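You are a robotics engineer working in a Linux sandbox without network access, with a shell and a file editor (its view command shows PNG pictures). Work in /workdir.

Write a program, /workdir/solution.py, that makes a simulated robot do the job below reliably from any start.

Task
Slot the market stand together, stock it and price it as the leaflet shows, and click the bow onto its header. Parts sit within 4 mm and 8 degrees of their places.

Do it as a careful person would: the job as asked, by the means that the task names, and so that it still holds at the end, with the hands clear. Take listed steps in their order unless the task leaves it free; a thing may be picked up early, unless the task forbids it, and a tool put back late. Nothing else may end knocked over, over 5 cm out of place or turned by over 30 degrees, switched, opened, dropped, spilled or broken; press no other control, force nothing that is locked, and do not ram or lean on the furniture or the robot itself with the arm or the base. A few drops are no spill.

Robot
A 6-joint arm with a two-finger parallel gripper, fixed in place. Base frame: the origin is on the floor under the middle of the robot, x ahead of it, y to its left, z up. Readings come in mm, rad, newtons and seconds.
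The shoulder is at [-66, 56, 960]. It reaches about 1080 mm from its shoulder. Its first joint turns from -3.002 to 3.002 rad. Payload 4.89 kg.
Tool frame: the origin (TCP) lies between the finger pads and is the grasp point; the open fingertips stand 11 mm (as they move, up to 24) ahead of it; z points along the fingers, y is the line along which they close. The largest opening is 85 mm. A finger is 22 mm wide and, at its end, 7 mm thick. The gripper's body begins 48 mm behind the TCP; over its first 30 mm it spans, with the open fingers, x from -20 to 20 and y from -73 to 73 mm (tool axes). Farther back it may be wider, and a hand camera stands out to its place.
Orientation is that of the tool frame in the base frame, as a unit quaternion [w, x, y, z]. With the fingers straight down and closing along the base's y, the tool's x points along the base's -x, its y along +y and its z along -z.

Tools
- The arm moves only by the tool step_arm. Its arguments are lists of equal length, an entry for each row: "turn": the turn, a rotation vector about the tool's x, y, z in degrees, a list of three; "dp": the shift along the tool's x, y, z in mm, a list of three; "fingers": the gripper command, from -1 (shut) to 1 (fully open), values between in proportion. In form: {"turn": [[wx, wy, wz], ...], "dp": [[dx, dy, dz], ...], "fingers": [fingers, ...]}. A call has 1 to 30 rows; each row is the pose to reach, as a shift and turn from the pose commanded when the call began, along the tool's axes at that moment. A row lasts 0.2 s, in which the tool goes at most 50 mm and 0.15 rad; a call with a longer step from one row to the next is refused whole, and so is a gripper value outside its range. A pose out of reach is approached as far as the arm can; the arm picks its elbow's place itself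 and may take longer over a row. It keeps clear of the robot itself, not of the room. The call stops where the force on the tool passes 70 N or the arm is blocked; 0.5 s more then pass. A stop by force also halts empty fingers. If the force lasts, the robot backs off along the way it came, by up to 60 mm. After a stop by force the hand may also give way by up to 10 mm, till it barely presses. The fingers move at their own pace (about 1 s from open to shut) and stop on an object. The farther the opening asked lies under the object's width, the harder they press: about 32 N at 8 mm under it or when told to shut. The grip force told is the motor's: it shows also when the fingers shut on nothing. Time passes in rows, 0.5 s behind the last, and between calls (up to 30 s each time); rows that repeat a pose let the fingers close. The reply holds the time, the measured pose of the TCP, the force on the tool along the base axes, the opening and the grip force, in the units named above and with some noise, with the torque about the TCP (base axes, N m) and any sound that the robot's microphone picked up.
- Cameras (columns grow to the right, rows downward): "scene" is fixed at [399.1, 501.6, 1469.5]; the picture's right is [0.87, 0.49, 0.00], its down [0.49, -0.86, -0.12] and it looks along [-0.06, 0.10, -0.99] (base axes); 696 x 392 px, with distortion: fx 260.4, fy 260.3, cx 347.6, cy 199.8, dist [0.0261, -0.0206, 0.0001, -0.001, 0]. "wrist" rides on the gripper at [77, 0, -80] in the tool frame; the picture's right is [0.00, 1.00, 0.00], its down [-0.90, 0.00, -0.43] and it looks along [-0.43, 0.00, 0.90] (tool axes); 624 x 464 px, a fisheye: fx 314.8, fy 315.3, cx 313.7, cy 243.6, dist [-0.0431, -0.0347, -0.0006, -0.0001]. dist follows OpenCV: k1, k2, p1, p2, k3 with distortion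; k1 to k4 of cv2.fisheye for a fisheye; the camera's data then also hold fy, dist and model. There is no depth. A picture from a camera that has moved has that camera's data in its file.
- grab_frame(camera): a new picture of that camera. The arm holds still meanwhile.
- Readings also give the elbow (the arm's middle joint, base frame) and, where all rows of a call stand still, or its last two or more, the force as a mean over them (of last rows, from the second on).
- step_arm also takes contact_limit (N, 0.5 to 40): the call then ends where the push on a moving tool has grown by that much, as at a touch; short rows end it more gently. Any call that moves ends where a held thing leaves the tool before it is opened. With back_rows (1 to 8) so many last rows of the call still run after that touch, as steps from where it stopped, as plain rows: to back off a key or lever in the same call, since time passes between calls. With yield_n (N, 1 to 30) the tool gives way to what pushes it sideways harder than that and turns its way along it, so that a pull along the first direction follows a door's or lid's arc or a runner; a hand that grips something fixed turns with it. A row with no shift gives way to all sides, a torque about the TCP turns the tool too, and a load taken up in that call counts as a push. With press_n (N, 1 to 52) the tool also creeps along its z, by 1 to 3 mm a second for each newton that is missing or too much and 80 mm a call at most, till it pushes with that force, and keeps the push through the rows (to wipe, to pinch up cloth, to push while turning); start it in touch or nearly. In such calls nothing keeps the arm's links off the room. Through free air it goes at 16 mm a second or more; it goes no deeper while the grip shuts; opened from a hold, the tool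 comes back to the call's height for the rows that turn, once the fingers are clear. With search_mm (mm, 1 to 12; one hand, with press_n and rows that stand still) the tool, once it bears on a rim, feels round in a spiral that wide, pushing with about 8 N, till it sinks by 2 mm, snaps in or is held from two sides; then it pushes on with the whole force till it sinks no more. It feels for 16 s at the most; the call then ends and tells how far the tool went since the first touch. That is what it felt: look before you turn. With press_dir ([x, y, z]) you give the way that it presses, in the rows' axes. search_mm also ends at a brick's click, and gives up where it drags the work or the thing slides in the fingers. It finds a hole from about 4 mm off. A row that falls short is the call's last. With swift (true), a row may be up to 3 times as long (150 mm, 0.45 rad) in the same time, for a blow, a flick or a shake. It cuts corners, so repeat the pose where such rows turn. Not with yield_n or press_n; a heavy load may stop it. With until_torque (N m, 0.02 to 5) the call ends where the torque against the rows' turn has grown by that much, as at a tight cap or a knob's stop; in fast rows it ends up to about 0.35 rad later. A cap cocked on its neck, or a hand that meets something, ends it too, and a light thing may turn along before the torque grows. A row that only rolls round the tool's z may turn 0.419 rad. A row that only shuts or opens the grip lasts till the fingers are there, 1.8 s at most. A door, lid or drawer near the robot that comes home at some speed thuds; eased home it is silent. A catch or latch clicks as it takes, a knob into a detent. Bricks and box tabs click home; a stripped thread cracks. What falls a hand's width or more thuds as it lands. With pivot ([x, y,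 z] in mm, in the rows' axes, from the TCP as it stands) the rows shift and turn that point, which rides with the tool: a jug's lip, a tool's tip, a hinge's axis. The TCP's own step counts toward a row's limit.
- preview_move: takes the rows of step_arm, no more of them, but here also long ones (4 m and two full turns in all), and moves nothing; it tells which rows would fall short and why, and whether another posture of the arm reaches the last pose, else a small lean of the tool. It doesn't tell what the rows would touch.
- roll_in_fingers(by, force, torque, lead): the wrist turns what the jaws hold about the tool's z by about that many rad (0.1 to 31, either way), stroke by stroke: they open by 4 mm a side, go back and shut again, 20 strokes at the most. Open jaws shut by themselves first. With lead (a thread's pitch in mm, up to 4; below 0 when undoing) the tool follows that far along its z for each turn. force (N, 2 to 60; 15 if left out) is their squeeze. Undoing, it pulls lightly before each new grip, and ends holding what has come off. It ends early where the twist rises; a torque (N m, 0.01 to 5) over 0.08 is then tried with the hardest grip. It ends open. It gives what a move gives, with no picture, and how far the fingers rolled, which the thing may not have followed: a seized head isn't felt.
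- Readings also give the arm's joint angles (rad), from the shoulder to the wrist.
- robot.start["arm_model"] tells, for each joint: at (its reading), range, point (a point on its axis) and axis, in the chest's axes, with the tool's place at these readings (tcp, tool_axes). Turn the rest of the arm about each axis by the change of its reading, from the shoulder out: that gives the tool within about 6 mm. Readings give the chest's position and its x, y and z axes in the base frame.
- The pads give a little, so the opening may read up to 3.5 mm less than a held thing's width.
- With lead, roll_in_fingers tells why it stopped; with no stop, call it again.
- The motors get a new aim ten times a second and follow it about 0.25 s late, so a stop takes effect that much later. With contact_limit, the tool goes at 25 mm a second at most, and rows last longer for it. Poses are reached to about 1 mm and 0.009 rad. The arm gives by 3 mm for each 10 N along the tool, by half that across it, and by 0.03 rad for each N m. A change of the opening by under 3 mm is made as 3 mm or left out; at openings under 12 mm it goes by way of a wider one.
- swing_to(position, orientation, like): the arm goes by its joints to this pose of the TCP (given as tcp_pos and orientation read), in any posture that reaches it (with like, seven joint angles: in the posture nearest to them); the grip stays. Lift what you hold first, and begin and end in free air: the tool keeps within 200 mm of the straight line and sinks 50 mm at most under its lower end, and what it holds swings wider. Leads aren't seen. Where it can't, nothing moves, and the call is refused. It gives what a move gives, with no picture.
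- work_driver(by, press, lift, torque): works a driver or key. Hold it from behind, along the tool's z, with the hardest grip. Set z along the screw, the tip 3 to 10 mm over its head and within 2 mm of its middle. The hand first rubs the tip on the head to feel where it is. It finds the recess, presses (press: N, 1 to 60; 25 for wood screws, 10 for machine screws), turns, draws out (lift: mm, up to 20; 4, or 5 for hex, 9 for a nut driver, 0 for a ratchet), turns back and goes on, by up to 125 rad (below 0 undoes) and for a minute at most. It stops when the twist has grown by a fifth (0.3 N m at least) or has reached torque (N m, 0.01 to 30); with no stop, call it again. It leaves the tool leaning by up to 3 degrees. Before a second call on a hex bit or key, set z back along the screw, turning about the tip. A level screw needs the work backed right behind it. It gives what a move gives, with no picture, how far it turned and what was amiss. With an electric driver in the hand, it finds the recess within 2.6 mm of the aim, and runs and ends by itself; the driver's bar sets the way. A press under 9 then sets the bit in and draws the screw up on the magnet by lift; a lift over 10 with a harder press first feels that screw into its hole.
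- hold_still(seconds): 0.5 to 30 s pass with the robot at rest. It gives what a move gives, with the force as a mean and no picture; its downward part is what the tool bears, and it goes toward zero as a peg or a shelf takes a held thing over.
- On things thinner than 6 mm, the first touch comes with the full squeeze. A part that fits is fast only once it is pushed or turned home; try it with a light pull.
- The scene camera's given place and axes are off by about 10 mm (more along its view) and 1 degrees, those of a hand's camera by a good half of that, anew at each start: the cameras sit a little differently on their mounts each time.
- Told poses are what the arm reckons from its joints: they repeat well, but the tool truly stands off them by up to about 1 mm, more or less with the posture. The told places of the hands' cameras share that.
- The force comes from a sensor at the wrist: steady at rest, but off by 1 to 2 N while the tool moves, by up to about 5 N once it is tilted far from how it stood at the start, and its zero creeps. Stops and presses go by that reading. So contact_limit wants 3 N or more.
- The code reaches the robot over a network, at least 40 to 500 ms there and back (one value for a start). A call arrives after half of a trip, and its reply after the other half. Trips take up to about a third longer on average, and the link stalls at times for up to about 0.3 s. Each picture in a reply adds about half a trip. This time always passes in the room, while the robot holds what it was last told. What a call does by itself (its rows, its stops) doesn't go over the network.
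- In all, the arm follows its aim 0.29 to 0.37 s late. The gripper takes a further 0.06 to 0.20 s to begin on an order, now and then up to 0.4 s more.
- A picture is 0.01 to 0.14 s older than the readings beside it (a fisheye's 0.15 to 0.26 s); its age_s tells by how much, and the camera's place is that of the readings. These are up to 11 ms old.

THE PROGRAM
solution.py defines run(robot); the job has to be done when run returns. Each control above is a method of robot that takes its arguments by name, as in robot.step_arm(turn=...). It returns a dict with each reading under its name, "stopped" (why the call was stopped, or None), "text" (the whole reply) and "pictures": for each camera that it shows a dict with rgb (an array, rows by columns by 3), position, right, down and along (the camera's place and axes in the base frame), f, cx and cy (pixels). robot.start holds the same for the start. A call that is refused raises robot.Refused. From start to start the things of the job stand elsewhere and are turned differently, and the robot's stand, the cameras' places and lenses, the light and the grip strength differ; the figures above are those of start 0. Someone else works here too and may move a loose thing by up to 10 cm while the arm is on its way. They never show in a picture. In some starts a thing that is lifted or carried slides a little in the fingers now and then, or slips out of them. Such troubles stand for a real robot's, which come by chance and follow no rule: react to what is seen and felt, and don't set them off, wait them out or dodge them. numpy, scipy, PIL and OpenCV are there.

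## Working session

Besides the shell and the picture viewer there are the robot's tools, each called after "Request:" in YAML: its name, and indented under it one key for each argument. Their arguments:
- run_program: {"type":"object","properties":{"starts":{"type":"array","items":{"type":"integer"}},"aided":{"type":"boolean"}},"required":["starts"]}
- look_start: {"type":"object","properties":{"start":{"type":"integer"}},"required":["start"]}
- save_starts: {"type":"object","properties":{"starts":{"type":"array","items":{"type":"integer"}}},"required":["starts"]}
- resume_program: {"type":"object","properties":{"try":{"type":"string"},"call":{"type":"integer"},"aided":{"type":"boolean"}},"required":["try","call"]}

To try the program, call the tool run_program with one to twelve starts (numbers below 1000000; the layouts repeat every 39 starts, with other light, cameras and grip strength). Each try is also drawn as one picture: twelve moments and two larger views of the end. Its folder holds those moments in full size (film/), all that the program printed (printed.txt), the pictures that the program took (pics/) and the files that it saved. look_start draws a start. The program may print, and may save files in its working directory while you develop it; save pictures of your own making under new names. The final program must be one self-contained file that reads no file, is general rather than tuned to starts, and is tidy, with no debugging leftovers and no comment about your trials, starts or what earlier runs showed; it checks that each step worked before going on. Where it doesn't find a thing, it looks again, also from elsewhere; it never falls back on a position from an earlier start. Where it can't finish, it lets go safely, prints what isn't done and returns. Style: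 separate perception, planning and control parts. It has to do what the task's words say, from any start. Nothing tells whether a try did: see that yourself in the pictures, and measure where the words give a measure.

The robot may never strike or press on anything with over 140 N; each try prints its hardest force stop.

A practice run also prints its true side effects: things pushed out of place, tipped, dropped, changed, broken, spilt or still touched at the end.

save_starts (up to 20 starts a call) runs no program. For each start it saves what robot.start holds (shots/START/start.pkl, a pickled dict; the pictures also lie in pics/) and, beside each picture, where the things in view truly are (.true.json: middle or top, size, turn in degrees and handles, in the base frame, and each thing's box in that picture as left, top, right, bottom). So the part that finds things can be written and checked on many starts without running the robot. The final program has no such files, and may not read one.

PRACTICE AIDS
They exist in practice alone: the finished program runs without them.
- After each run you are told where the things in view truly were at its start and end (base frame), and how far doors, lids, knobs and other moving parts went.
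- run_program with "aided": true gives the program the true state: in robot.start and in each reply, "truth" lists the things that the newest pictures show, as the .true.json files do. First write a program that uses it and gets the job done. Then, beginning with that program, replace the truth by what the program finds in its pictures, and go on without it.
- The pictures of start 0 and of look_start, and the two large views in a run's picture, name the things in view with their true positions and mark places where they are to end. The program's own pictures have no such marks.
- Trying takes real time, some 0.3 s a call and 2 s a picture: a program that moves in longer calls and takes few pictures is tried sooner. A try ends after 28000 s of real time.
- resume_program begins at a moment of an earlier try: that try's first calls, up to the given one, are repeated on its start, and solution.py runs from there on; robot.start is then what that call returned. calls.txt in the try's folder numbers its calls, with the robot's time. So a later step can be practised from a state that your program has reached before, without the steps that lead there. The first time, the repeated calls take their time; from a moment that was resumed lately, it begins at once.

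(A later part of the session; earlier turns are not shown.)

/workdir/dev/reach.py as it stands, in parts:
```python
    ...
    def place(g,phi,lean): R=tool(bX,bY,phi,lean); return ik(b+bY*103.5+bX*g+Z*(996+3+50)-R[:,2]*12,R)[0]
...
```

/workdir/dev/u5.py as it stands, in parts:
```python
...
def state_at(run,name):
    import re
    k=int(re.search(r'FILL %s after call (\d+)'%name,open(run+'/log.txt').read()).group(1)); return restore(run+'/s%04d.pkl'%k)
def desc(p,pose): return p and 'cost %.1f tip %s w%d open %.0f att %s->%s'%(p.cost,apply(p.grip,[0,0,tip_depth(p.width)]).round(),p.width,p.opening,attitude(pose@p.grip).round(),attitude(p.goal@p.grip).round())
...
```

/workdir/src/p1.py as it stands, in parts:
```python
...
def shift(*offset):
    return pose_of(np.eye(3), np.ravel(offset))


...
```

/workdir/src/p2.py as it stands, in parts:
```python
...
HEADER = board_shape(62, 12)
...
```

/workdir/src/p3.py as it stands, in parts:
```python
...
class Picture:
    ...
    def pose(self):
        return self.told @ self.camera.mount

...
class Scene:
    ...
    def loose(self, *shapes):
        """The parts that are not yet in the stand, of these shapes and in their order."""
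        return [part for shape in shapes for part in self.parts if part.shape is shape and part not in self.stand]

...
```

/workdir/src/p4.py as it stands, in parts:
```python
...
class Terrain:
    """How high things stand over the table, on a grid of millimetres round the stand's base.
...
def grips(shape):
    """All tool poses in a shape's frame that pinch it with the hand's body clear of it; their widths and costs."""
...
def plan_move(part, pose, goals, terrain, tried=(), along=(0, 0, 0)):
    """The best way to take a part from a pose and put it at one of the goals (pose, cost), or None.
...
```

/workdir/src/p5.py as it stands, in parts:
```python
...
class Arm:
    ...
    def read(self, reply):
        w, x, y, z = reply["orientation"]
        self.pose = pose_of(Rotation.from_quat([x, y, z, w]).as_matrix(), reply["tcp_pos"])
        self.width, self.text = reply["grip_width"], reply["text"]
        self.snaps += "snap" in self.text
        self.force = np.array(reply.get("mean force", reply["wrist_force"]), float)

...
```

View /tmp/069_wrist_ends.png

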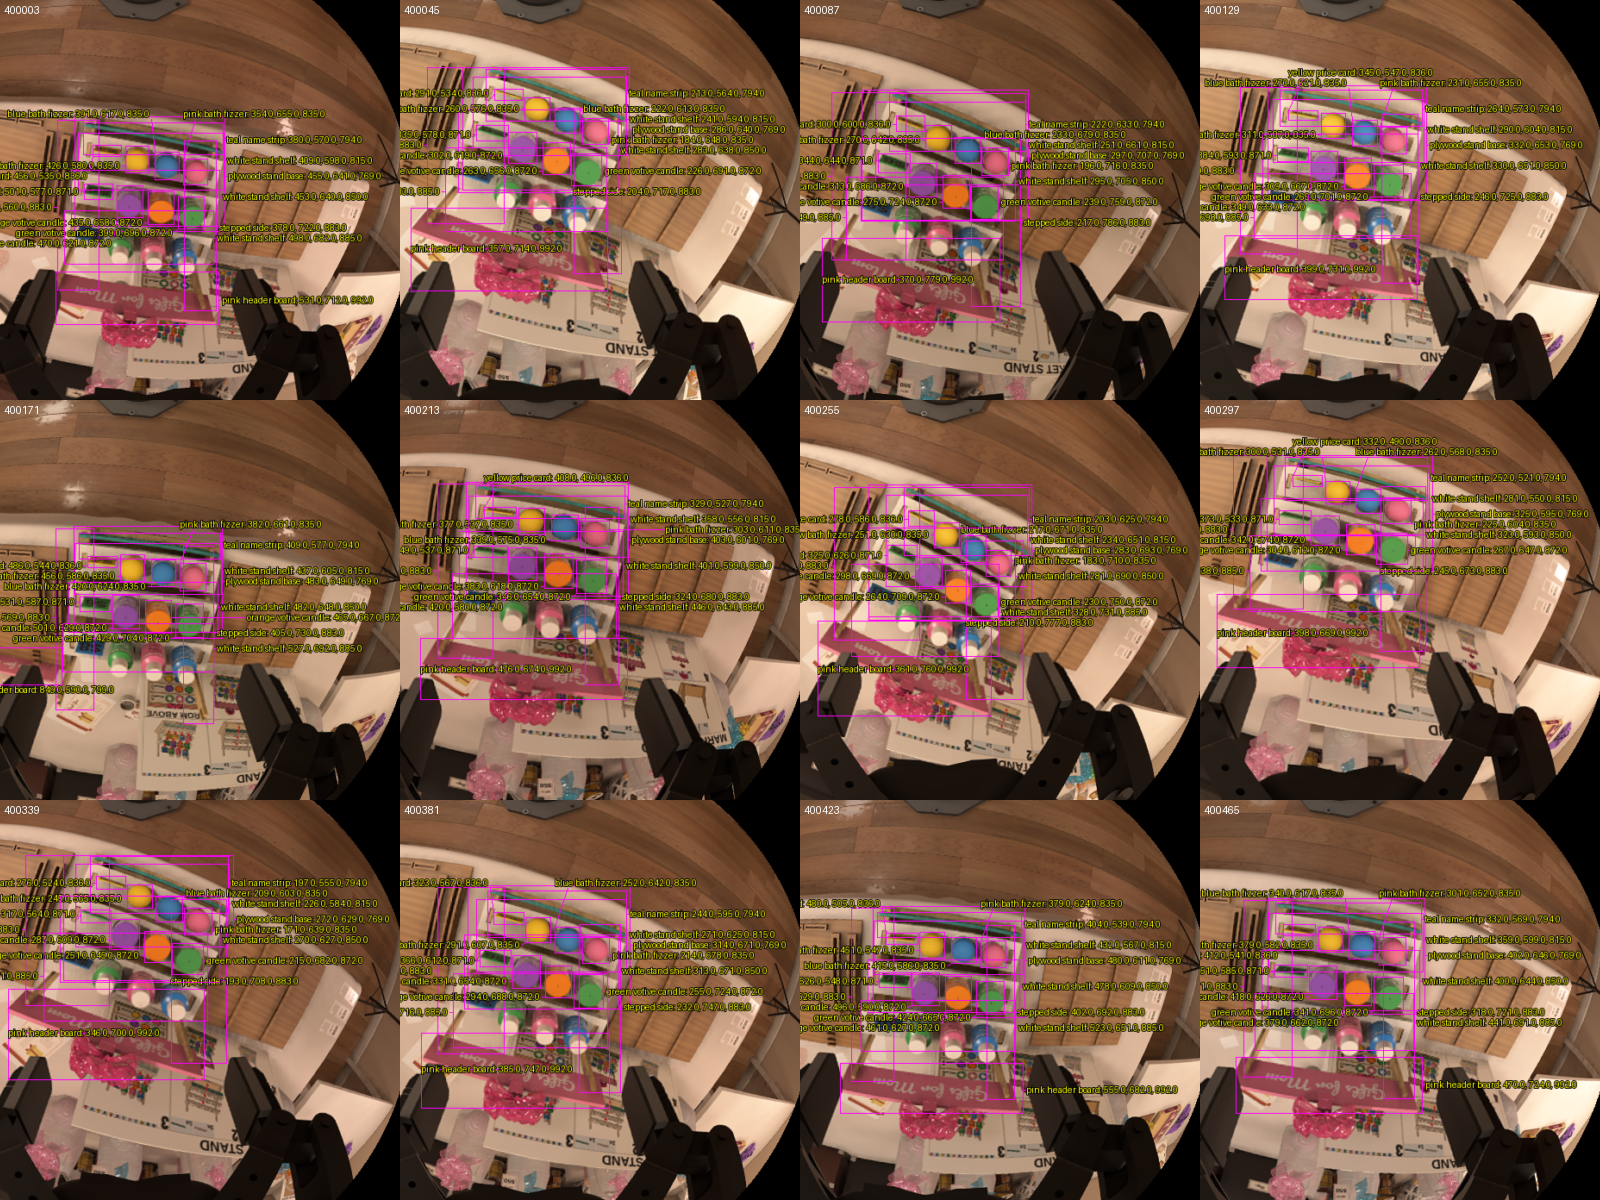

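```bash
cd /workdir && sed -n 130,355p src/p4.py; sed -n 415,500p src/p6.py; grep -n -i "pull\|header" runs/060_start7402/log.txt | cut -c1-400 | head -40
```

```text
def table_spot(bearing):
    return apply(turn(Z, bearing), (750, 0, TABLE))


def lookout(bearing):
    """A tool pose high over the table at this bearing."""
    return viewpoint(None, table_spot(bearing), 540, 0, 15)


def attitude(pose):
    """The tool's swing from pointing down, and its roll from having the camera towards the robot."""
    local = inv(facing(pose[:3, 3])) @ pose
    swing = unit(np.cross(-Z, local[:3, 2])) * (180 - lean_of(local))
    return np.r_[swing[:2], yaw_of(inv(turn(swing, 1) @ FINGERS_DOWN) @ local)]


def attitude_poses(spots, attitudes):
    bearings = np.degrees(np.arctan2(spots[:, 1], spots[:, 0])) - 90
    none = np.zeros((len(spots), 3))
    return (twist(np.c_[spots, np.outer(bearings, Z)]) @ twist(np.c_[none, attitudes * (1, 1, 0)])
            @ FINGERS_DOWN @ twist(np.c_[none, attitudes * Z]))


def route(start, goal, terrain, opening, margin=12, load=None, sag=0):
    """Tool poses from start to goal that keep a margin from everything, or None.

    A load (points in the tool frame) is kept low over the table, but so high that it may sag by so much.
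    """
    between_tips = np.linspace(-Y, Y, 7) * opening / 2 + tip_depth(opening) * Z
    points = np.vstack([hand_points(int(opening), int(opening)), between_tips])
    step = 26 if load is None else 12
    ends, turns = np.array([start[:3, 3], goal[:3, 3]]), np.array([attitude(start), attitude(goal)])
    outward, floor = unit(ends.mean(0) * (1, 1, 0)), ends[:, 2].min()
    timings = [(0, 1), (0, 0), (1, 1)] if np.abs(turns[1] - turns[0]).max() > 25 else []
    best, least = None, math.inf
    for aside, share, out in itertools.product((0, 200), (0.5, 0, 1), (0, -50, 50, -110, -220)):
        for before, after in [] if aside and best is not None else [(share, share)] + timings:
            via = ends[0] + share * (ends[1] - ends[0]) + out * outward + aside * np.cross(outward, Z)
            marks = np.c_[[ends[0], via, via, ends[1]], turns[0] + np.outer((0, before, after, 1), turns[1] - turns[0])]
            steps = [np.linspace(a, b, 2 + int(np.linalg.norm((b - a) * (1, 1, 0, 3.3, 3.3, 3.3)) / step))[1:]
                     for a, b in zip(marks, marks[1:]) if np.abs(a - b).max() > 1e-6]
            path = np.vstack([marks[:1]] + steps + [marks[-1:]])
            if step * len(path) > least:
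                continue
            poses = raised(attitude_poses(path[:, :3], path[:, 3:]), floor - path[:, 2])
            lift = np.maximum(terrain.lift(poses, points, margin) + 3, 0)
            if load is not None:
                lift = np.maximum(lift, terrain.lift(poses, load, margin) + 3 + sag)
            lift += np.maximum(1.3 * terrain.arm_lift(raised(poses, lift)), 0)
            lift[[0, -1]] = np.maximum(lift[[0, -1]], ends[:, 2] - floor)
            apart = np.abs(np.subtract.outer(*[np.arange(len(lift))] * 2))
            lift = (lift - (apart - 1).clip(0) * 18).max(1)
            lift = np.minimum(np.maximum.accumulate(lift), np.maximum.accumulate(lift[::-1])[::-1])
            poses = np.concatenate([[start], raised(poses, lift), [goal]])
            cost = step + np.abs(np.diff(poses[:, 2, 3]))
            if load is not None:
                middles = apply_all(poses[1:], load.mean(0, keepdims=True))[:, 0]
                cost *= 1 + terrain.fall(middles).clip(0) / 70
            if cost.sum() < least and posture(poses[1:-1])[0].min() > min(3, posture(poses[[0, -1]])[0].min() - 2):
                best, least = poses[1:], cost.sum()
    return best


def plan_extraction(pose, terrain, load):
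    """The nearest tool pose at the same height in which a load isn't under or against anything tall."""
    poses = np.array([shift(apply(turn(Z, yaw), far * X)) @ pose
                      for far in range(0, 91, 15) for yaw in range(0, 360, 20)])
    return poses[(terrain.lift(poses, load, 8) > 150).argmin()]


def plan_withdrawal(pose, terrain, opening):
    """Where open fingers that can't rise any more can slide to, off what is between them, to gain most reach."""
    ways = np.array([[pose @ shift(apply(turn(Y, slant), -far * Z)) for far in range(0, 61, 5)]
                     for slant in range(-90, 91, 10)])
    spare, touch = posture(ways)[0], terrain.lift(ways, hand_points(int(opening), int(opening), 5), 1).clip(0)
    free = (spare.min(1) > np.minimum(3, spare[:, 0] - 1)) & (touch.max(1) <= touch[:, 0])
    gain = free * (terrain.arm_lift(ways[:, -1]) < 0) * (spare[:, -1] + 0.7 * (ways[:, -1] - pose)[:, 2, 3])
    return ways[gain.argmax(), -1] if gain.max() > 0 else pose


Pinch = collections.namedtuple("Pinch", "axis width bites")     # bites: pad spots on the part, each with a cost
Handling = collections.namedtuple("Handling", "pinches leans entry home push give", defaults=[0])
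Plan = collections.namedtuple("Plan", "cost grip lean opening width goal")
TIP_UP = 21     # a hand that takes a lying board by its faces slants by this much, to keep the wrist off the table


def round_pinches(heights):
    return [Pinch(apply(turn(Z, yaw), X), 40, [((0, 0, z), cost) for z, cost in heights]) for yaw in range(0, 180, 10)]


def plate_pinch(width, heights, places):
    return [Pinch(Y, width, [((x, 0, z), cost + off) for z, cost in heights for x, off in places])]


def edge_pinch(height):
    """For a lying board: by its long edges, with the fingertips past its underside or just short of it."""
    return [Pinch(Z, height, [((x, side * y, height / 2), (x / 40) ** 2 + y - 6)
                              for x in range(-80, 81, 20) for y in (7.7, 9.3, 11) for side in (1, -1)])]


# For each shape: how the fingers can take it; how far it can lean to suit the hand (degrees);
# how deep it goes into its place; below which height it is past all ledges; how hard it is pushed home (N);
# and how far the fingers may squeeze it, if it is soft.
HANDLING = {
    SIDE: Handling([Pinch(X, 6, [((0, -2.7, 73), 0), ((0, -2.7, 79), 1), ((0, -12, 68), 0.5)])],
                   0, 11, 4, 18),
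    STRIP: Handling(plate_pinch(6, [(23, 0), (25, 0.5), (27, 1.5), (28, 2.5)],
                                [(x, (x / 25) ** 2) for x in range(-27, 28, 9)]) + edge_pinch(26), 6, 19, 3.5, 15),
    HEADER: Handling(plate_pinch(6, [(45, 0), (52, 1), (10, 5)], [(x, (x / 45) ** 2) for x in range(-60, 61, 20)])
                     + edge_pinch(62), 6, 37, 5, 15),
    SHELF: Handling(plate_pinch(56, [(10, 0), (13, 1.5), (16, 4)], [(x, (x / 35) ** 2) for x in range(-60, 61, 20)]),
                    9, 12, 5, 15),
    CARD: Handling(plate_pinch(2, [(42, 0)], [(0, 0), (-8, 0.5), (8, 0.5)]), 0, 10, 4.5, 6),
    FIZZER: Handling(round_pinches([(22, 0), (26, 1)]), 0, 10, 5, 6),
    CANDLE: Handling(round_pinches([(33, 0), (25, 0.5), (39, 0.7)]), 0, 10, 5, 6),
    LOTION: Handling(round_pinches([(36, 0), (28, 0.5), (41, 0.7)]), 0, 10, 5, 6),
    TRAY: Handling([Pinch(Y, 12, [((HOLDER_X[1], HOLDER_Y, 20), 0)])], 0, 0, 0, 0),
    BOW: Handling([Pinch(X, 78, [((0, 0, 38), 0), ((0, 0, 29), 2), ((0, 0, 45), 2)])], 0, 12, 6, 20, give=14)}


@functools.lru_cache(None)
def grips(shape):
    """All tool poses in a shape's frame that pinch it with the hand's body clear of it; their widths and costs."""
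    found, depths = [], [(9, 0)] + [(4, 3)] * bool(shape.walls or shape is BOW)
    for axis, width, bites in HANDLING[shape].pinches:
        width -= HANDLING[shape].give
        down = -Z if abs(axis[2]) < 0.5 else Y
        for (bite, cost), sign, (depth, shallow) in itertools.product(bites, (1, -1), depths):
            for tilt in range(-180, 180, 15 if shape.walls else 5):
                grip = (shift(bite) @ turn(axis, tilt) @ shift(down * (depth - tip_depth(width)))
                        @ pose_of(np.column_stack([np.cross(sign * axis, down), sign * axis, down]), 0))
                if not inside(apply(inv(grip), shape.skin[::3]), HAND_BODY, 5).any():
                    found.append((grip, width, cost + shallow))
    return [np.array(column) for column in zip(*found)]


def crowding(terrain, poses, opening, width):
    """A cost for how close the hand comes to other things."""
    points = hand_points(int(round(opening)), width, 5)
    touch = max(terrain.lift(poses, points, 0), terrain.lift(poses, points[points[:, 2] > -10], 1))
    return ((touch > 0) * (12 + touch) + 1.5 * (terrain.lift(poses, points[points[:, 2] < 5], 3) > 0)
            + 0.7 * (terrain.lift(poses, points[points[:, 2] < 5], 6) > 0))


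def leaning(lean):
    """How a board stands once the fingers have leant it over in its rack, or have tipped it up about its foot."""
    pivot = 12 * Z * (abs(lean) < TIP_UP)
    return shift(pivot) @ turn(X, lean) @ shift(-pivot)


def leans_of(shape, pose):
    """The angles by which shutting fingers may turn a shape in this pose."""
    if lean_of(pose) < 20:
        return np.arange(-HANDLING[shape].leans, HANDLING[shape].leans + 1, 3)
    return np.array([0, -TIP_UP * np.sign(pose[2, 1])] if shape in (STRIP, HEADER) else [0])


def way_out(tool):
    """The direction, as steep as can be, in which open fingers leave a part without brushing it."""
    closing, slope = tool[:3, 1], tool[2, 1]
    return unit(Z - slope * closing - slope ** 4 * tool[:3, 2])


def release_opening(width):
    return min(max(width + 7, 14), 85)


def plan_move(part, pose, goals, terrain, tried=(), along=(0, 0, 0)):
    """The best way to take a part from a pose and put it at one of the goals (pose, cost), or None.

    Tool poses like those that have been tried in vain are avoided, and so are those whose y is against along.
    """
    handling, (poses, widths, costs) = HANDLING[part.shape], grips(part.shape)
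    leans, by_edges = leans_of(part.shape, pose), np.abs(poses[:, 2, 1]) > 0.5
    picks = np.array([pose @ leaning(lean) for lean in leans])[:, None] @ poses
    puts = np.array([goal for goal, _ in goals])[:, None] @ poses

    def awkward(tools):
        tilt = np.degrees(np.arccos(np.clip(-tools[..., 2, 2], -1, 1)))
        away = dot(tools[..., :3, 0], unit(tools[..., :3, 3] * (1, 1, 0)))[..., 0]
        return ((tilt / 45) ** 2 + ((tilt - 62).clip(0) / 8) ** 2 + 1000 * (tilt > 100)
                + 6 * tools[..., 2, 1] ** 2 + 0.3 * (1 + away) ** 2)

    again = sum(3 * (np.abs((picks - tool)[..., :3, :] * (50, 50, 50, 1)).max((-1, -2)) < 7) for tool in tried)
    again = again + 1000 * (picks[..., :3, 1] @ along < 0) + 1000 * np.outer(leans != 0, by_edges)
    guess = ((awkward(picks) + costs + again + np.abs(leans)[:, None] / 4)[:, None]
             + awkward(puts) + np.array([cost for _, cost in goals])[:, None])
    best, order = None, np.argsort(guess, axis=None)[:6000]
    for some in np.array_split(order, 1 + len(order) // 150):
        lean, goal, grip = np.unravel_index(some, guess.shape)
        pick, put, cost = picks[lean, grip], puts[goal, grip], guess[lean, goal, grip]
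        if cost[0] > (best.cost if best else 60):
            break
        spare = posture(np.array([pick, raised(pick, 45), put, raised(put, handling.entry + 10)]))[0].min(0)
        cost = cost + np.clip((20 - spare) / 8, 0, None)
        for k in np.flatnonzero((spare > 4) & (terrain.arm_lift(pick) < 0) & (terrain.arm_lift(put) < 0)):
            width = widths[grip[k]]
            if cost[k] > (best.cost if best else 60):
                continue
            cost[k] += crowding(terrain, put[k], release_opening(width + handling.give), width)
            sway = abs(apply(leaning(leans[lean[k]]), max(part.shape.high[2], 22) * Z)[1])
            for slack, tight in ((7, 0), (4.5, 0.5), (3, 1.2), (1.5, 3)):
                opening = min(max(width + handling.give + 2 * (slack + sway), 12), 85)
                total = cost[k] + tight + crowding(terrain, pick[k], opening, width) * (1 + 3 * by_edges[grip[k]])
                if total < (best.cost if best else 60):
                    best = Plan(total, poses[grip[k]], leans[lean[k]], opening, width, goals[goal[k]][0])
    return best


def plan_pulls(board, place, terrain, stand_pulls):
    """How far to pull the stand and the tray towards the table's front, so that the arm can set a board."""
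    trials = []
    for stand, tray in sorted(itertools.product(stand_pulls, (0, 25, 50, 80)), key=lambda pair: pair[0] + 2 * pair[1]):
        trouble = (stand + 2 * tray) / 10
        if not trials or trouble < min(trials)[0]:
            plan = plan_move(board, board.pose @ shift(0, -tray, 0), [(place.pose @ shift(0, -stand, 0), 0)], terrain)
            trials.append((trouble + (plan.cost if plan else 100), stand, tray))
    note('pulls', board.name, [(round(float(c), 1), s, t) for c, s, t in trials])  #DEV
    return min(trials)[1:]


def free_rests(shape, scene, terrain):
    """Poses in which a shape may stand or lie on or beside the tray, with room round it."""
    spots = apply(scene.tray.pose, [(x, y, 8 * (x < 150))
            if left > handling.entry + 1.5 and sight[2] < -0.4:
                self.grip = inv(shift(sight * (handling.entry - left) / sight[2]) @ self.held.pose) @ arm.pose
            elif handling.home < left < handling.entry - 1:
                left = self.wiggle(goal, 2 * place.pose[:3, 1], 4)
                note('    wiggle %.1f' % left, self.arm.force)  #DEV
            x = tip = 0
            for change in (0, 0, 1, -1, 2, -2) if left < handling.entry - 2 else ():
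                if arm.snaps == snaps:
                    x, tip = (x, 10 * change) if left > 4.5 else (1.5 * change, tip)
                    spot = place.pose @ shift(x, y, 3) @ turn(X, tip) @ shift(0, 0, -3) @ variant @ self.grip
                    self.go([raised(arm.aim, 2), raised(spot, left + 2)], 4)
                    left = max(self.lower(spot, handling.push), 1)
                    note('    firm %.1f' % (self.arm.pose[2, 3] - spot[2, 3]), self.arm.force, 'click', x, tip)  #DEV
            if arm.snaps > snaps:
                return
            self.go([raised(arm.aim, max(handling.entry - left, 0) + 6)], 10)
        raise Setback("it does not click on")

    def slide(self, handle, group, way):
        """Slides a group of things over the table by one of them."""
        plan = plan_move(handle, handle.pose, [(handle.pose, 0)], self.terrain(handle), self.tried)
        if plan is None:
            raise Setback("there is no way to take it")
        note('PULL', handle.name, way, 'cost %.1f' % plan.cost)  #DEV
        self.take(handle, plan)
        start, poses, self.held = self.arm.pose, [thing.pose for thing in group], None
        self.arm.follow([shift(way) @ start], 4, contact_limit=25)
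        for thing, pose in zip(group, poses):
            thing.pose = shift((self.arm.pose - start)[:3, 3] * (1, 1, 0)) @ pose
        self.let_go(handle)
        spot = group[0].middle
        before = group[0].pose  #DEV
        pictures = self.look_at([(spot, 330, 0, 15), (spot, 330, -60, 10)])
        for scale in (4, 1):
            support = fit(group, pictures, self.scene.things, scale * np.array((1.5, 1.5, 0, 0, 0, 0.5)))
        note('  pulled', support, show(group[0].pose, poses[0]), show(group[0].pose, before))  #DEV
        if support < 0.25 and not self.scene.follow(group, pictures, 60):
            raise Setback("it is not where it was slid to")

    def set_aside(self, part):
        """Takes a part that lies in the way to a free spot."""
        self.round_up([part])
        plan = part.pose is not None and plan_regrip(part, None, self.scene, self.terrain(part), self.tried)
        if not plan:
            raise Setback(f"the {part.name} is in the way")
        self.take(part, plan)
        self.deliver(part, plan, None, True)

    def bring_within_reach(self, place):
        """Before a place is filled, pulls the stand by a shelf or the tray by a card holder, if a board needs that."""
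        scene, by_stand = self.scene, place.shape is SHELF
        wanted = next(other for other in scene.places if other.shape is (HEADER if by_stand else place.shape))
        boards, shelves = scene.loose(wanted.shape), [part for part in scene.stand if part.shape is SHELF]
        self.round_up(boards)
        if not boards or boards[0].pose is None or lean_of(boards[0].pose) > 15:
            return
        terrain = Terrain(scene, [scene.leaflet])
        stand, tray = plan_pulls(boards[0], wanted, terrain, (0, 20, 40) if by_stand and shelves else (0,))
        if stand:
            self.slide(shelves[0], scene.stand, -stand * scene.base.pose[:3, 1])
        elif not by_stand and tray:
            self.pull_tray(tray)

    def pull_tray(self, far):
        scene = self.scene
        for part in scene.beside_tray(TRAY.low[1] - far, TRAY.low[1]):
            self.persist(lambda _: self.set_aside(part), 2)
        self.slide(scene.tray, scene.tray_load, -far * scene.tray.pose[:3, 1])

    def make_room(self, board):
        """Pulls the tray away from a board that lies too close behind it for a finger to get between them."""
        scene = self.scene
        if (lean_of(board.pose) > 70 and board in scene.beside_tray(0, TRAY.high[1] + 17)
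                and distance(scene.tray.pose, self.tray_home) < 60):
            self.pull_tray(22)
            scene.lose(board)
            raise Setback("it lay against the tray")

    def return_tray(self):
        way = (self.tray_home - self.scene.tray.pose)[:3, 3]
        if np.linalg.norm(way) > 30:
            self.round_up()
            self.slide(self.scene.tray, self.scene.tray_load, way)

    def deliver(self, part, plan, place, wary):
        """Puts the part just taken at the plan's goal, which is in a place or (with None) on a free spot."""
24:  confirm header 0.70 0.76 [ 0.4 -0.3 -0. ] [-0.  -0.  -0.1]
84:pulls name strip [(100.0, 0, 0), (7.4, 0, 25)]
135:PULL tray [-17.5 -17.8  -0. ] cost 4.7
145:  pulled 0.6669853329658508 [ -0. -24.  -0.] [0.  0.  0.3] [-0.3  0.6 -0. ] [0.  0.  0.3]
193:pulls header [(100.0, 0, 0), (102.0, 20, 0), (104.0, 40, 0), (105.0, 0, 25), (107.0, 20, 25), (109.0, 40, 25), (110.0, 0, 50), (112.0, 20, 50), (21.0, 40, 50), (116.0, 0, 80), (118.0, 20, 80), (24.3, 40, 80)]
194:PULL middle shelf [-28.9 -27.7  -0. ] cost 0.4
204:  pulled 0.7469954490661621 [  0.7 -37.3   0. ] [ 0.  0. -0.] [0.9 0.8 0. ] [ 0.  0. -0.]
468:FILL header after call 921
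469:pulls header [(100.0, 0, 0), (105.0, 0, 25), (17.0, 0, 50), (20.3, 0, 80)]
470:PULL tray [-34.9 -35.8  -0. ] cost 0.3
480:  pulled 0.7343999147415161 [  0.4 -48.8  -0. ] [0.  0.  0.1] [-0.2  0.8 -0. ] [0.  0.  0.1]
481:MOVE header cost 7.0 [-65.   0.  38.] 6 30.452846326765346 [  7.  34. 102.]
483:  confirm header 0.71 0.77 [1.1 0.6 0. ] [-0.5 -0.  -0. ]
485:  confirm header 0.76 0.76 [ 0.5 -0.2 -0. ] [ 0.1  0.  -0.1]
486:  confirm header 0.72 0.76 [-0.1 -0.   0. ] [-0. -0.  0.]
487:  gripped header 5.9 [ 0.   0.2 -0.1] [ 0.2 -0.2  0. ]
506:  misfit header 0.79 0.83 [-0.5  0.3  0.2] [ 0.  -0.   0.1]
507:  confirm header 0.78 0.82 [-0.6  0.3  0. ] [-0.  -0.   0.1]
565:  misfit header 0.77 0.82 [-0.5  0.1  0.3] [ 0.1 -0.   0. ]
603:  confirm header 0.73 0.89 [-0.1 -0.   0. ] [ 0.1 -0.   0. ]
629:PULL tray [49.6 51.4  0. ] cost 0.3
639:  pulled 0.8375430703163147 [-0.6 70.9  0. ] [0.  0.  0.2] [-0.3 -0.1  0. ] [0.  0.  0.2]
```

```bash
cd /workdir && cat dev/lib2.py | head -20; cat dev/mk.sh; cat dev/final.sh; cat > dev/u10.py <<'E'
import sys
sys.argv=sys.argv[:1]
exec(open('/workdir/dev/u5.py').read())
run='runs/060_start7402'
c=state_at(run,'header'); part=c.loose(HEADER)[0]; place=next(p for p in c.places if p.shape is HEADER)
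print(part.pose[:3,3],place.pose[:3,3],c.tray.pose[:3,3])
T=Terrain(c,[c.leaflet])
for tray in (0,25,50,80):
  for st in (0,-1,-2,-4):
    t=time.time(); p=plan_move(part,part.pose@shift(0,-tray,0),[(place.pose@shift(0,-st,0),0)],T)
    print(tray,st,desc(p,part.pose),'%.1fs'%(time.time()-t))
print([len(x) for x in grips(HEADER)])
E
time python3 dev/u10.py; diff src_bak_063/p4.py src/p4.py
```

```text
"""Offline replay of the survey from a run's pics/ folder (or its dev pickles)."""
import glob, json, sys, pickle, time, numpy as np
from PIL import Image
exec(''.join(open(f).read() for f in sorted(glob.glob('/workdir/src/p[1-9].py'))))
np.set_printoptions(suppress=True, precision=1, linewidth=200)
QUIET=False
def note(*a):
    if not QUIET: print(*a)
def show(T, ref=np.eye(4)):
    D = inv(ref) @ T; return '%s %s' % (D[:3, 3].round(1), rotation_between(np.eye(4), D).round(1))
def load(f):
    d=json.load(open(f[:-4]+'.json')); d={k:(np.array(v) if isinstance(v,list) else v) for k,v in d.items()}
    d['rgb']=np.array(Image.open(f).convert('RGB')); return d
def pic(d, camera, opening=85):
    u,_,v=np.linalg.svd(np.column_stack([d['right'],d['down'],d['along']]))
    return Picture(d,camera,pose_of(u@v,d['position'])@inv(CAMERA_IN_TOOL),opening)
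class Offline(Worker):
    def __init__(s, datas, scene_pic):
        s.scene=Scene(); s.held=None; s.datas=list(datas); s.pics=[]
        s.robot=type('R',(),dict(start={'pictures':{'scene':scene_pic}}))
#!/bin/bash
# dev build: sources + optional experiment + recorder.  STATE=runs/X/sNNNN.pkl resumes, ONLY=regex limits places
cd /workdir; { cat src/p[1-9].py $@
[ -n "$STATE" ] && python - <<PY
import base64,pickle,re
d=pickle.load(open("$STATE",'rb')); d=d.get('state',d)
print("\n_STATE = %r\n_CALL0 = %d"%(base64.b64encode(pickle.dumps(d)).decode(), int("${CALL:-0}") or int(re.findall(r'(\d+)\.pkl',"$STATE")[0])))
PY
[ -n "$ONLY" ] && echo -e "\n_ONLY = '$ONLY'"
[ -n "$DROP" ] && echo -e "\n_DROP = '$DROP'\n_MAXDROP = ${MAXDROP:-99}"
cat dev/rec.py; } > solution.py; python -c "import ast;ast.parse(open('solution.py').read())"
#!/bin/bash
# clean build: sources without the development lines
cd /workdir; cat src/p[1-9].py | grep -v '#DEV' | python -c "
import sys; open('solution.py','w').write(sys.stdin.read().rstrip()+'\n')"
python -c "import ast;ast.parse(open('/workdir/solution.py').read())"
[831.4 574.  768. ] [556.5 721.  961.5] [735.3 475.9 760. ]
0 0 None 1.4s
0 -1 None 0.1s
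0 -2 None 0.1s
0 -4 None 0.1s
25 0 None 0.1s
25 -1 None 0.1s
25 -2 None 0.1s
25 -4 None 0.1s
50 0 cost 7.0 tip [-65.   0.  38.] w6 open 30 att [-5. 35. 82.]->[  7.  34. 102.] 0.1s
50 -1 cost 7.1 tip [-65.   0.  38.] w6 open 30 att [-5. 35. 82.]->[  7.  34. 102.] 0.0s
50 -2 cost 10.0 tip [38.  0.  1.] w6 open 30 att [-3. 15. 77.]->[ 2. 15. 96.] 0.0s
50 -4 None 0.1s
80 0 cost 4.3 tip [-25.   0.  38.] w6 open 25 att [-6. 34. 80.]->[  6.  35. 100.] 0.0s
80 -1 cost 4.5 tip [-5.  0. 38.] w6 open 25 att [-7. 34. 79.]->[ 5. 35. 98.] 0.0s
80 -2 cost 4.5 tip [-5.  0. 38.] w6 open 25 att [-7. 34. 79.]->[ 5. 35. 98.] 0.0s
80 -4 cost 5.1 tip [-26.   0.  38.] w6 open 25 att [-7. 39. 80.]->[  7.  39. 100.] 0.0s
[5820, 5820, 5820]
50c50
<     Nothing is known of the table beyond the kit, so the ground is taken to rise there.
---
>     Nothing is known of the table beyond the kit, so the ground is taken to rise there, except round a fallen board.
53,54c53,54
<     def __init__(self, base, tray, things):
<         self.into = shift(900, 500, 0) @ inv(at_height(base.pose, 0))
---
>     def __init__(self, scene, things):
>         self.into = shift(900, 500, 0) @ inv(at_height(scene.base.pose, 0))
56,57c56,57
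<         _, self.front, _ = apply(self.into @ base.pose, base.shape.low)
<         right, back, _ = apply(self.into @ tray.pose, tray.shape.skin).max(0).astype(int)
---
>         _, self.front, _ = apply(self.into @ scene.base.pose, BASE.low)
>         right, back, _ = apply(self.into @ scene.tray.pose, TRAY.skin).max(0).astype(int)
58a59,62
>         for board in scene.loose(STRIP, HEADER):
>             if board.pose is not None and lean_of(board.pose) > 45:
>                 ends = apply(self.into @ board.pose, board.shape.middle + np.outer((-100, 100), X))
>                 cv2.line(heights, *ends[:, :2].astype(int).tolist(), TABLE, 170)
163,165c167,169
<     for share, out in itertools.product((0.5, 0, 1), (0, -50, 50, -110, -220)):
<         for before, after in [(share, share)] + timings:
<             via = ends[0] + share * (ends[1] - ends[0]) + out * outward
---
>     for aside, share, out in itertools.product((0, 200), (0.5, 0, 1), (0, -50, 50, -110, -220)):
>         for before, after in [] if aside and best is not None else [(share, share)] + timings:
>             via = ends[0] + share * (ends[1] - ends[0]) + out * outward + aside * np.cross(outward, Z)
190a195,201
> def plan_extraction(pose, terrain, load):
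>     """The nearest tool pose at the same height in which a load isn't under or against anything tall."""
>     poses = np.array([shift(apply(turn(Z, yaw), far * X)) @ pose
>                       for far in range(0, 91, 15) for yaw in range(0, 360, 20)])
>     return poses[(terrain.lift(poses, load, 8) > 150).argmin()]
> 
> 
203a215
> TIP_UP = 21     # a hand that takes a lying board by its faces slants by this much, to keep the wrist off the table
213a226,231
> def edge_pinch(height):
>     """For a lying board: by its long edges, with the fingertips past its underside or just short of it."""
>     return [Pinch(Z, height, [((x, side * y, height / 2), (x / 40) ** 2 + y - 6)
>                               for x in range(-80, 81, 20) for y in (7.7, 9.3, 11) for side in (1, -1)])]
> 
> 
221,223c239,241
<                                 [(x, (x / 25) ** 2) for x in range(-27, 28, 9)]), 6, 19, 3.5, 15),
<     HEADER: Handling(plate_pinch(6, [(45, 0), (52, 1)], [(x, (x / 45) ** 2) for x in range(-60, 61, 20)]),
<                      6, 37, 7, 15),
---
>                                 [(x, (x / 25) ** 2) for x in range(-27, 28, 9)]) + edge_pinch(26), 6, 19, 3.5, 15),
>     HEADER: Handling(plate_pinch(6, [(45, 0), (52, 1), (10, 5)], [(x, (x / 45) ** 2) for x in range(-60, 61, 20)])
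>                      + edge_pinch(62), 6, 37, 5, 15),
259,260c277,286
<     """How a board stands once the fingers have leant it over in its rack."""
<     return shift(0, 0, 12) @ turn(X, lean) @ shift(0, 0, -12)
---
>     """How a board stands once the fingers have leant it over in its rack, or have tipped it up about its foot."""
>     pivot = 12 * Z * (abs(lean) < TIP_UP)
>     return shift(pivot) @ turn(X, lean) @ shift(-pivot)
> 
> 
> def leans_of(shape, pose):
>     """The angles by which shutting fingers may turn a shape in this pose."""
>     if lean_of(pose) < 20:
>         return np.arange(-HANDLING[shape].leans, HANDLING[shape].leans + 1, 3)
>     return np.array([0, -TIP_UP * np.sign(pose[2, 1])] if shape in (STRIP, HEADER) else [0])
279c305
<     leans = np.arange(-handling.leans, handling.leans + 1, 3) if lean_of(pose) < 20 else np.zeros(1)
---
>     leans, by_edges = leans_of(part.shape, pose), np.abs(poses[:, 2, 1]) > 0.5
290c316
<     again = again + 1000 * (picks[..., :3, 1] @ along < 0)
---
>     again = again + 1000 * (picks[..., :3, 1] @ along < 0) + 1000 * np.outer(leans != 0, by_edges)
306c332
<             sway = abs(math.sin(math.radians(leans[lean[k]]))) * max(part.shape.high[2] - 12, 10)
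---
>             sway = abs(apply(leaning(leans[lean[k]]), max(part.shape.high[2], 22) * Z)[1])
309c335
<                 total = cost[k] + tight + crowding(terrain, pick[k], opening, width)
---
>                 total = cost[k] + tight + crowding(terrain, pick[k], opening, width) * (1 + 3 * by_edges[grip[k]])
327,328c353,354
< def plan_regrip(part, goals, scene, terrain, tried):
<     """A move to a free spot on or beside the tray, from where a part gets to its goals, if it has any; or None."""
---
> def free_rests(shape, scene, terrain):
>     """Poses in which a shape may stand or lie on or beside the tray, with room round it."""
332,338c358,386
<     stops = []
<     for spot in scattered(spots[room == room.max()], 3) if room.max() else ():
<         for rest in rests(part.shape, 45):
<             pose = shift(spot) @ turn(Z, yaw_of(scene.tray.pose)) @ rest
<             onward = plan_move(part, pose, goals or [(pose, 0)], terrain)
<             spins = range(0, 360, 30) if part.shape.walls else (0,)
<             stops += [(pose @ turn(Z, spin), onward.cost + 3) for spin in spins if onward]
---
>     return [shift(spot) @ turn(Z, yaw_of(scene.tray.pose)) @ rest
>             for spot in scattered(spots[room == room.max()], 3) for rest in rests(shape, 45) if room.max()]
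> 
> 
> def high_rests(board, scene):
>     """Poses in which a board may lie with room for a finger under it: on the candles, or across the bare sides."""
>     candles = [place for place in scene.places if place.shape is CANDLE]
>     [shelf], spots = candles[0].supports, []
>     if all(place.part for place in candles):
>         spots = [((a + b) / 2, -8, WELL_Z + CANDLE.high[2]) for a, b in zip(WELL_X, WELL_X[1:])]
>     elif shelf.part is None and all(side.part for side in shelf.supports):
>         spots = [(0, 0, 12)]
>     return [shelf.pose @ shift(spot) @ rest for spot in spots for rest in rests(board, 180)]
> 
> 
> def plan_regrip(part, goals, scene, terrain, tried):
>     """A move to a resting pose from where a part gets to its goals, if it has any; or None.
> 
>     A header that stands on its head is let go at a slant, so that it comes to lie on the tray.
>     """
>     if part.shape in (SIDE, CARD) and goals:
>         return None
>     high, stops = goals and part.shape in (STRIP, HEADER), []
>     for pose in high_rests(part.shape, scene) if high else free_rests(part.shape, scene, terrain):
>         onward = plan_move(part, pose, goals or [(pose, 0)], terrain)
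>         spins = range(0, 360, 30) if part.shape.walls else (0,)
>         stops += [(pose @ turn(Z, spin), onward.cost + 3) for spin in spins if onward]
>     if part.shape is HEADER and lean_of(part.pose) > 135:
>         stops += [(scene.tray.pose @ shift(50, 0, 10) @ turn(X, -135) @ shift(-HEADER.high * Z), 25)]
real	0m3.017s
user	0m2.920s
sys	0m0.122s
```

```bash
cd /workdir && ls runs/069_start400171 runs/069_start400171/film; ls runs/069_start400171/pics | wc -l; ls runs/069_start400171/pics | tail -8; sed -n 850,935p runs/069_start400171/calls.txt | awk '{printf "%s:%s:%s ", $1,$2,substr($4,1,4)}'; sed -n 1,48p src/p4.py; sed -n 500,680p src/p6.py
```

```text
runs/069_start400171:
calls.txt
film
film.png
pics
printed.txt
solution.py

runs/069_start400171/film:
00_0s.png
01_46s.png
02_94s.png
03_149s.png
04_208s.png
05_332s.png
06_464s.png
07_673s.png
08_786s.png
09_967s.png
10_1130s.png
11_1388s.png
272
985_wrist.json
985_wrist.png
989_wrist.json
989_wrist.png
994_wrist.json
994_wrist.png
998_wrist.json
998_wrist.png
850:1210.0:step 851:1211.5:step 852:1212.9:step 853:1214.3:step 854:1215.7:step 855:1216.7:step 856:1217.7:step 857:1217.9:grab 858:1219.6:step 859:1220.6:step 860:1221.6:step 861:1223.6:step 862:1224.8:step 863:1226.1:step 864:1227.5:step 865:1231.6:step 866:1233.6:step 867:1234.6:step 868:1235.6:step 869:1235.8:grab 870:1237.4:step 871:1239.4:step 872:1243.2:step 873:1244.2:step 874:1244.4:grab 875:1245.6:step 876:1247.2:step 877:1248.2:step 878:1248.5:grab 879:1250.2:step 880:1251.2:step 881:1252.8:step 882:1253.8:step 883:1254.0:grab 884:1255.4:step 885:1257.0:step 886:1258.6:step 887:1260.2:step 888:1262.1:step 889:1263.5:step 890:1264.9:step 891:1265.9:step 892:1266.9:step 893:1267.1:grab 894:1268.9:step 895:1269.9:step 896:1270.9:step 897:1272.8:step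 898:1274.0:step 899:1275.8:step 900:1277.0:step 901:1280.9:step 902:1282.9:step 903:1284.0:step 904:1285.0:step 905:1285.2:grab 906:1287.1:step 907:1289.0:step 908:1293.2:step 909:1294.2:step 910:1294.4:grab 911:1295.6:step 912:1297.0:step 913:1298.1:step 914:1298.3:grab 915:1300.1:step 916:1301.2:step 917:1304.6:step 918:1305.8:step 919:1307.0:step 920:1310.5:step 921:1312.5:step 922:1313.5:step 923:1314.5:step 924:1314.7:grab 925:1315.9:step 926:1318.7:step 927:1319.7:step 928:1320.0:grab 929:1326.9:step 930:1330.5:step 931:1331.6:step 932:1331.8:grab 933:1333.0:step 934:1336.6:step 935:1337.6:step # ======================================================================================
# Planning
# ======================================================================================

SHOULDER = np.array([60.0, 0.0, 960.0])     # where the arm's first two axes meet
UPPER_ARM, FOREARM, WRIST_OFFSET, WRIST_LINK, HAND, LINK_RADIUS = 425.0, 392.0, 134.0, 100.0, 242.1, 52
CAMERA_IN_TOOL = pose_of(np.column_stack([Y, unit([-0.903, 0, -0.43]), unit([-0.43, 0, 0.903])]), (77, 0, -80))
HAND_BODY = np.array([box(-20, 20, -38, 38, -80, -48), drum(38, -160, -78), box(-57, 0, -20, 20, -120, -80),
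                      box(0, 100, -22, 22, -112, -76)])
FINGERS_DOWN = pose_of(np.column_stack([-Y, -X, -Z]), 0)


def dot(a, b):
    return (a * b).sum(-1, keepdims=True)


def posture(poses):
    """For tool poses: the reach to spare (below zero if there is none), and points along the arm's links."""
    along, wrist = poses[..., :3, 2], poses[..., :3, 3] - HAND * poses[..., :3, 2] - SHOULDER
    bearing = np.arctan2(wrist[..., 1:2], wrist[..., :1]) - np.arcsin(
        np.minimum(WRIST_OFFSET / np.linalg.norm(wrist[..., :2], axis=-1, keepdims=True), 1))
    out = np.cos(bearing) * X + np.sin(bearing) * Y
    left = np.cross(Z, out)
    link = unit(np.cross(along, left))
    knuckle = wrist - WRIST_LINK * link
    end = knuckle - WRIST_OFFSET * left
    span = np.linalg.norm(end, axis=-1, keepdims=True)
    rise = np.arccos(np.clip((UPPER_ARM ** 2 + span ** 2 - FOREARM ** 2) / (2 * UPPER_ARM * span), -1, 1))
    elbow = UPPER_ARM * (unit(end) * np.cos(rise) + np.cross(unit(end), left) * np.sin(rise))
    roll = np.arctan2(dot(np.cross(-link, poses[..., :3, 0]), along), dot(-link, poses[..., :3, 0]))
    spare = np.minimum(UPPER_ARM + FOREARM - span, 2 * (165 - np.degrees(np.abs(roll))))
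    spare = np.min([spare, span - 300, dot(elbow, out) + 130, 400 * (0.9 - np.abs(dot(along, left)))], 0)
    joints = [wrist + 80 * along, wrist - 20 * along, wrist, knuckle - 30 * link, end - 20 * left, elbow]
    points = [a + share * (b - a) for a, b in zip(joints, joints[1:]) for share in (0, 0.17, 0.33, 0.5, 0.67, 0.83)]
    return spare[..., 0], np.stack(points, -2) + SHOULDER


@functools.lru_cache(None)
def hand_points(opening, width, spacing=14):
    """Points on the hand at this opening, with the fingertips as far out as they come on this width."""
    fingers = finger_boxes(opening)
    fingers[:2, 5] = tip_depth(width)
    groups = (fingers[:4], 6), (fingers[4:], spacing), (HAND_BODY, 14)
    return np.vstack([surface_points(solid, step) for solids, step in groups for solid in solids])


class Terrain:
    """How high things stand over the table, on a grid of millimetres round the stand's base.
        """Puts the part just taken at the plan's goal, which is in a place or (with None) on a free spot."""
        entry, variant = HANDLING[part.shape].entry, place and inv(place.pose) @ plan.goal
        closing = self.arm.aim[:3, 1]
        self.go([shift(16 * unit(1.1 * Z - closing[2] * closing)) @ self.arm.aim], 6)
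        self.sight()
        if part.shape.walls and distance(self.grip, plan.grip) > 11:
            raise Setback("it has slid in the fingers")
        over = raised(plan.goal @ self.grip, entry + 18)
        self.carry(over if posture(over)[0] > 4 else raised(over, -10))
        self.sight(place, wary)
        if place is None:
            self.lower(plan.goal @ self.grip, 4)
        elif part.shape is BOW:
            self.click(place, variant)
        else:
            self.seat(place, variant)
        self.let_go(part)
        part.pose = place.pose @ variant if place else plan.goal

    def inspect(self, part, place):
        """Whether a part sits in its place, as seen from the front or, if that leaves a doubt, from more sides."""
        span = 200 if part.shape.small else 300
        scene, expected, pictures = self.scene, part.pose, []
        for views in ([(0, 40)], [(-60, 15), (50, 30)]):
            part.pose = expected
            pictures += self.look_at([(part.middle, span, *view) for view in views])
            scene.track_stand(pictures)
            misfit = scene.misfit(part, place, pictures)
            if misfit is not None and (misfit < 1 or part.shape is BOW):
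                part.pose = expected
                scene.confirm(part, pictures, 0.4)
                scene.audit(pictures, part)
                return True
        if misfit is None:
            scene.lose(part)
        return False

    def straighten(self, card, place):
        """Stands a card that leans in its slot upright, by closing the fingers round its top."""
        arm, lean = self.arm, rotation_between(place.pose, card.pose)[0]
        pose, opening = plan_straighten(place.pose @ shift(0, 0.8 * np.sign(lean), 0), self.terrain(card))
        if pose is None:
            raise Setback("it leans, and there is no way to take it")
        note('STRAIGHTEN', card.name, 'lean %.1f' % lean, opening, attitude(pose).round())  #DEV
        card.pose = place.pose
        self.travel(shift(25 * way_out(pose)) @ pose, 30)
        if not self.go([pose], 6, contact_limit=5):
            arm.settle()
            arm.set_fingers(14)
            arm.set_fingers(opening)
            self.let_go(card)

    def choose(self, place, parts):
        """The part to move next, its plan, and the place that this fills, unless it is only set down for a new grip."""
        goals = goals_in(place)
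        moves = [(plan_move(part, part.pose, goals, self.terrain(part), self.tried), part, place) for part in parts]
        for part in parts:
            if all(plan is None or plan.cost > 9 for plan, *_ in moves):
                moves.append((plan_regrip(part, goals, self.scene, self.terrain(part), self.tried), part, None))
        moves = [move for move in moves if move[0]]
        if not moves:
            raise Setback("there is no way to take it")
        return min(moves, key=lambda move: move[0].cost)

    def try_to_fill(self, place, wary):
        scene = self.scene
        parts = [part for part in scene.loose(place.shape) if part.colour == place.colour]
        self.round_up(parts)
        if self.upset:
            self.review()
        parts = [part for part in parts if part.pose is not None]
        if not parts:
            raise Setback("it was not found")
        for part in parts:
            if part.shape is not BOW and distance(part.pose, place.pose) < 3:
                if part.shape is CARD:
                    self.straighten(part, place)
                if self.inspect(part, place):
                    place.part = part
                    return
            if part.shape in (STRIP, HEADER):
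                self.make_room(part)
        part, target = parts[0], place
        if part.shape is CARD and lean_of(part.pose) > 60 and part in scene.tray_load:
            note('MOVE', part.name, 'TIP')  #DEV
            plan = self.tip_up(part, place)
        else:
            plan, part, target = self.choose(place, parts)
            self.take(part, plan)
        self.deliver(part, plan, target, wary)
        if target and self.inspect(part, place):
            place.part = part

    def persist(self, step, tries, done=lambda: True):
        """Repeats a step, given the number of the try, till it is done; returns why it isn't, else None."""
        reasons = []
        for attempt in range(tries):
            try:
                step(attempt)
                if done():
                    return None
                reasons.append("it does not sit right")
            except Setback as setback:
                reasons.append(str(setback))
                if self.held:
                    self.upset = True
                    self.put_back()
            note('SET', reasons[-1])  #DEV
            if sum(reason.endswith(("not found", "no way to take it")) for reason in reasons) > 1:
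                break
        return reasons[-1]

    def fill(self, place):
        """Gets a fitting part into a place; returns why that failed, else None."""
        self.tried = []
        if place.shape in (STRIP, HEADER) or place.name == "middle shelf":
            self.persist(lambda _: self.bring_within_reach(place), 2)
        return self.persist(lambda attempt: self.try_to_fill(place, attempt < 2), 8, lambda: place.part)

    def review(self):
        """Looks the stand over from three sides, and inspects the parts on top that seem to have been upset."""
        scene, spot = self.scene, apply(self.scene.base.pose, (0, 0, 110))
        pictures = self.look_at([(spot, 300, -50, 20), (spot, 300, 40, 30), (spot, 300, 0, 50)])
        self.upset = not scene.follow(scene.stand, pictures, 120)
        if self.upset:
            raise Setback("the stand was not found")
        scene.track_stand(pictures, 2)
        bearing = [support for place in scene.places if place.part for support in place.supports]
        for place in scene.places:
            if place.part and place not in bearing and not scene.covered(place.part):
                part, expected = place.part, place.part.pose
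                misfit, part.pose = scene.misfit(part, place, pictures), expected
                if (misfit is None or misfit > 0.9) and not self.inspect(part, place):
                    scene.lose(part)
        self.round_up()

    def build(self):
        """Fills the places in the leaflet's order, unless too many fail; returns what is left undone, and why."""
        places, undone = self.scene.places, {}
        for _ in range(3):
            for _ in range(2 * len(places)):
                place = next((p for p in places if p.part is None and p.name not in undone), None)
                if place is None or len(undone) > 2:
                    break
                reason = self.fill(place) if all(s.part for s in place.supports) else "what it rests on is missing"
                if reason:
                    undone[place.name] = reason
            self.persist(lambda _: self.review(), 2)
            if undone or all(place.part for place in places):
                break
        self.persist(lambda _: self.return_tray(), 3)
        return {place.name: undone.get(place.name, "the work was broken off") for place in places if place.part is None}


def run(robot):
    worker = Worker(robot)
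    reason = worker.persist(lambda attempt: worker.survey(-10 * attempt), 3)
    undone = {"the whole stand": reason} if reason else worker.build()
    worker.persist(lambda _: worker.stand_clear(), 2)
    for name, reason in undone.items():
        print(f"Not done: {name}, as {reason}.")
        note('SET not done', name, reason)  #DEV
```

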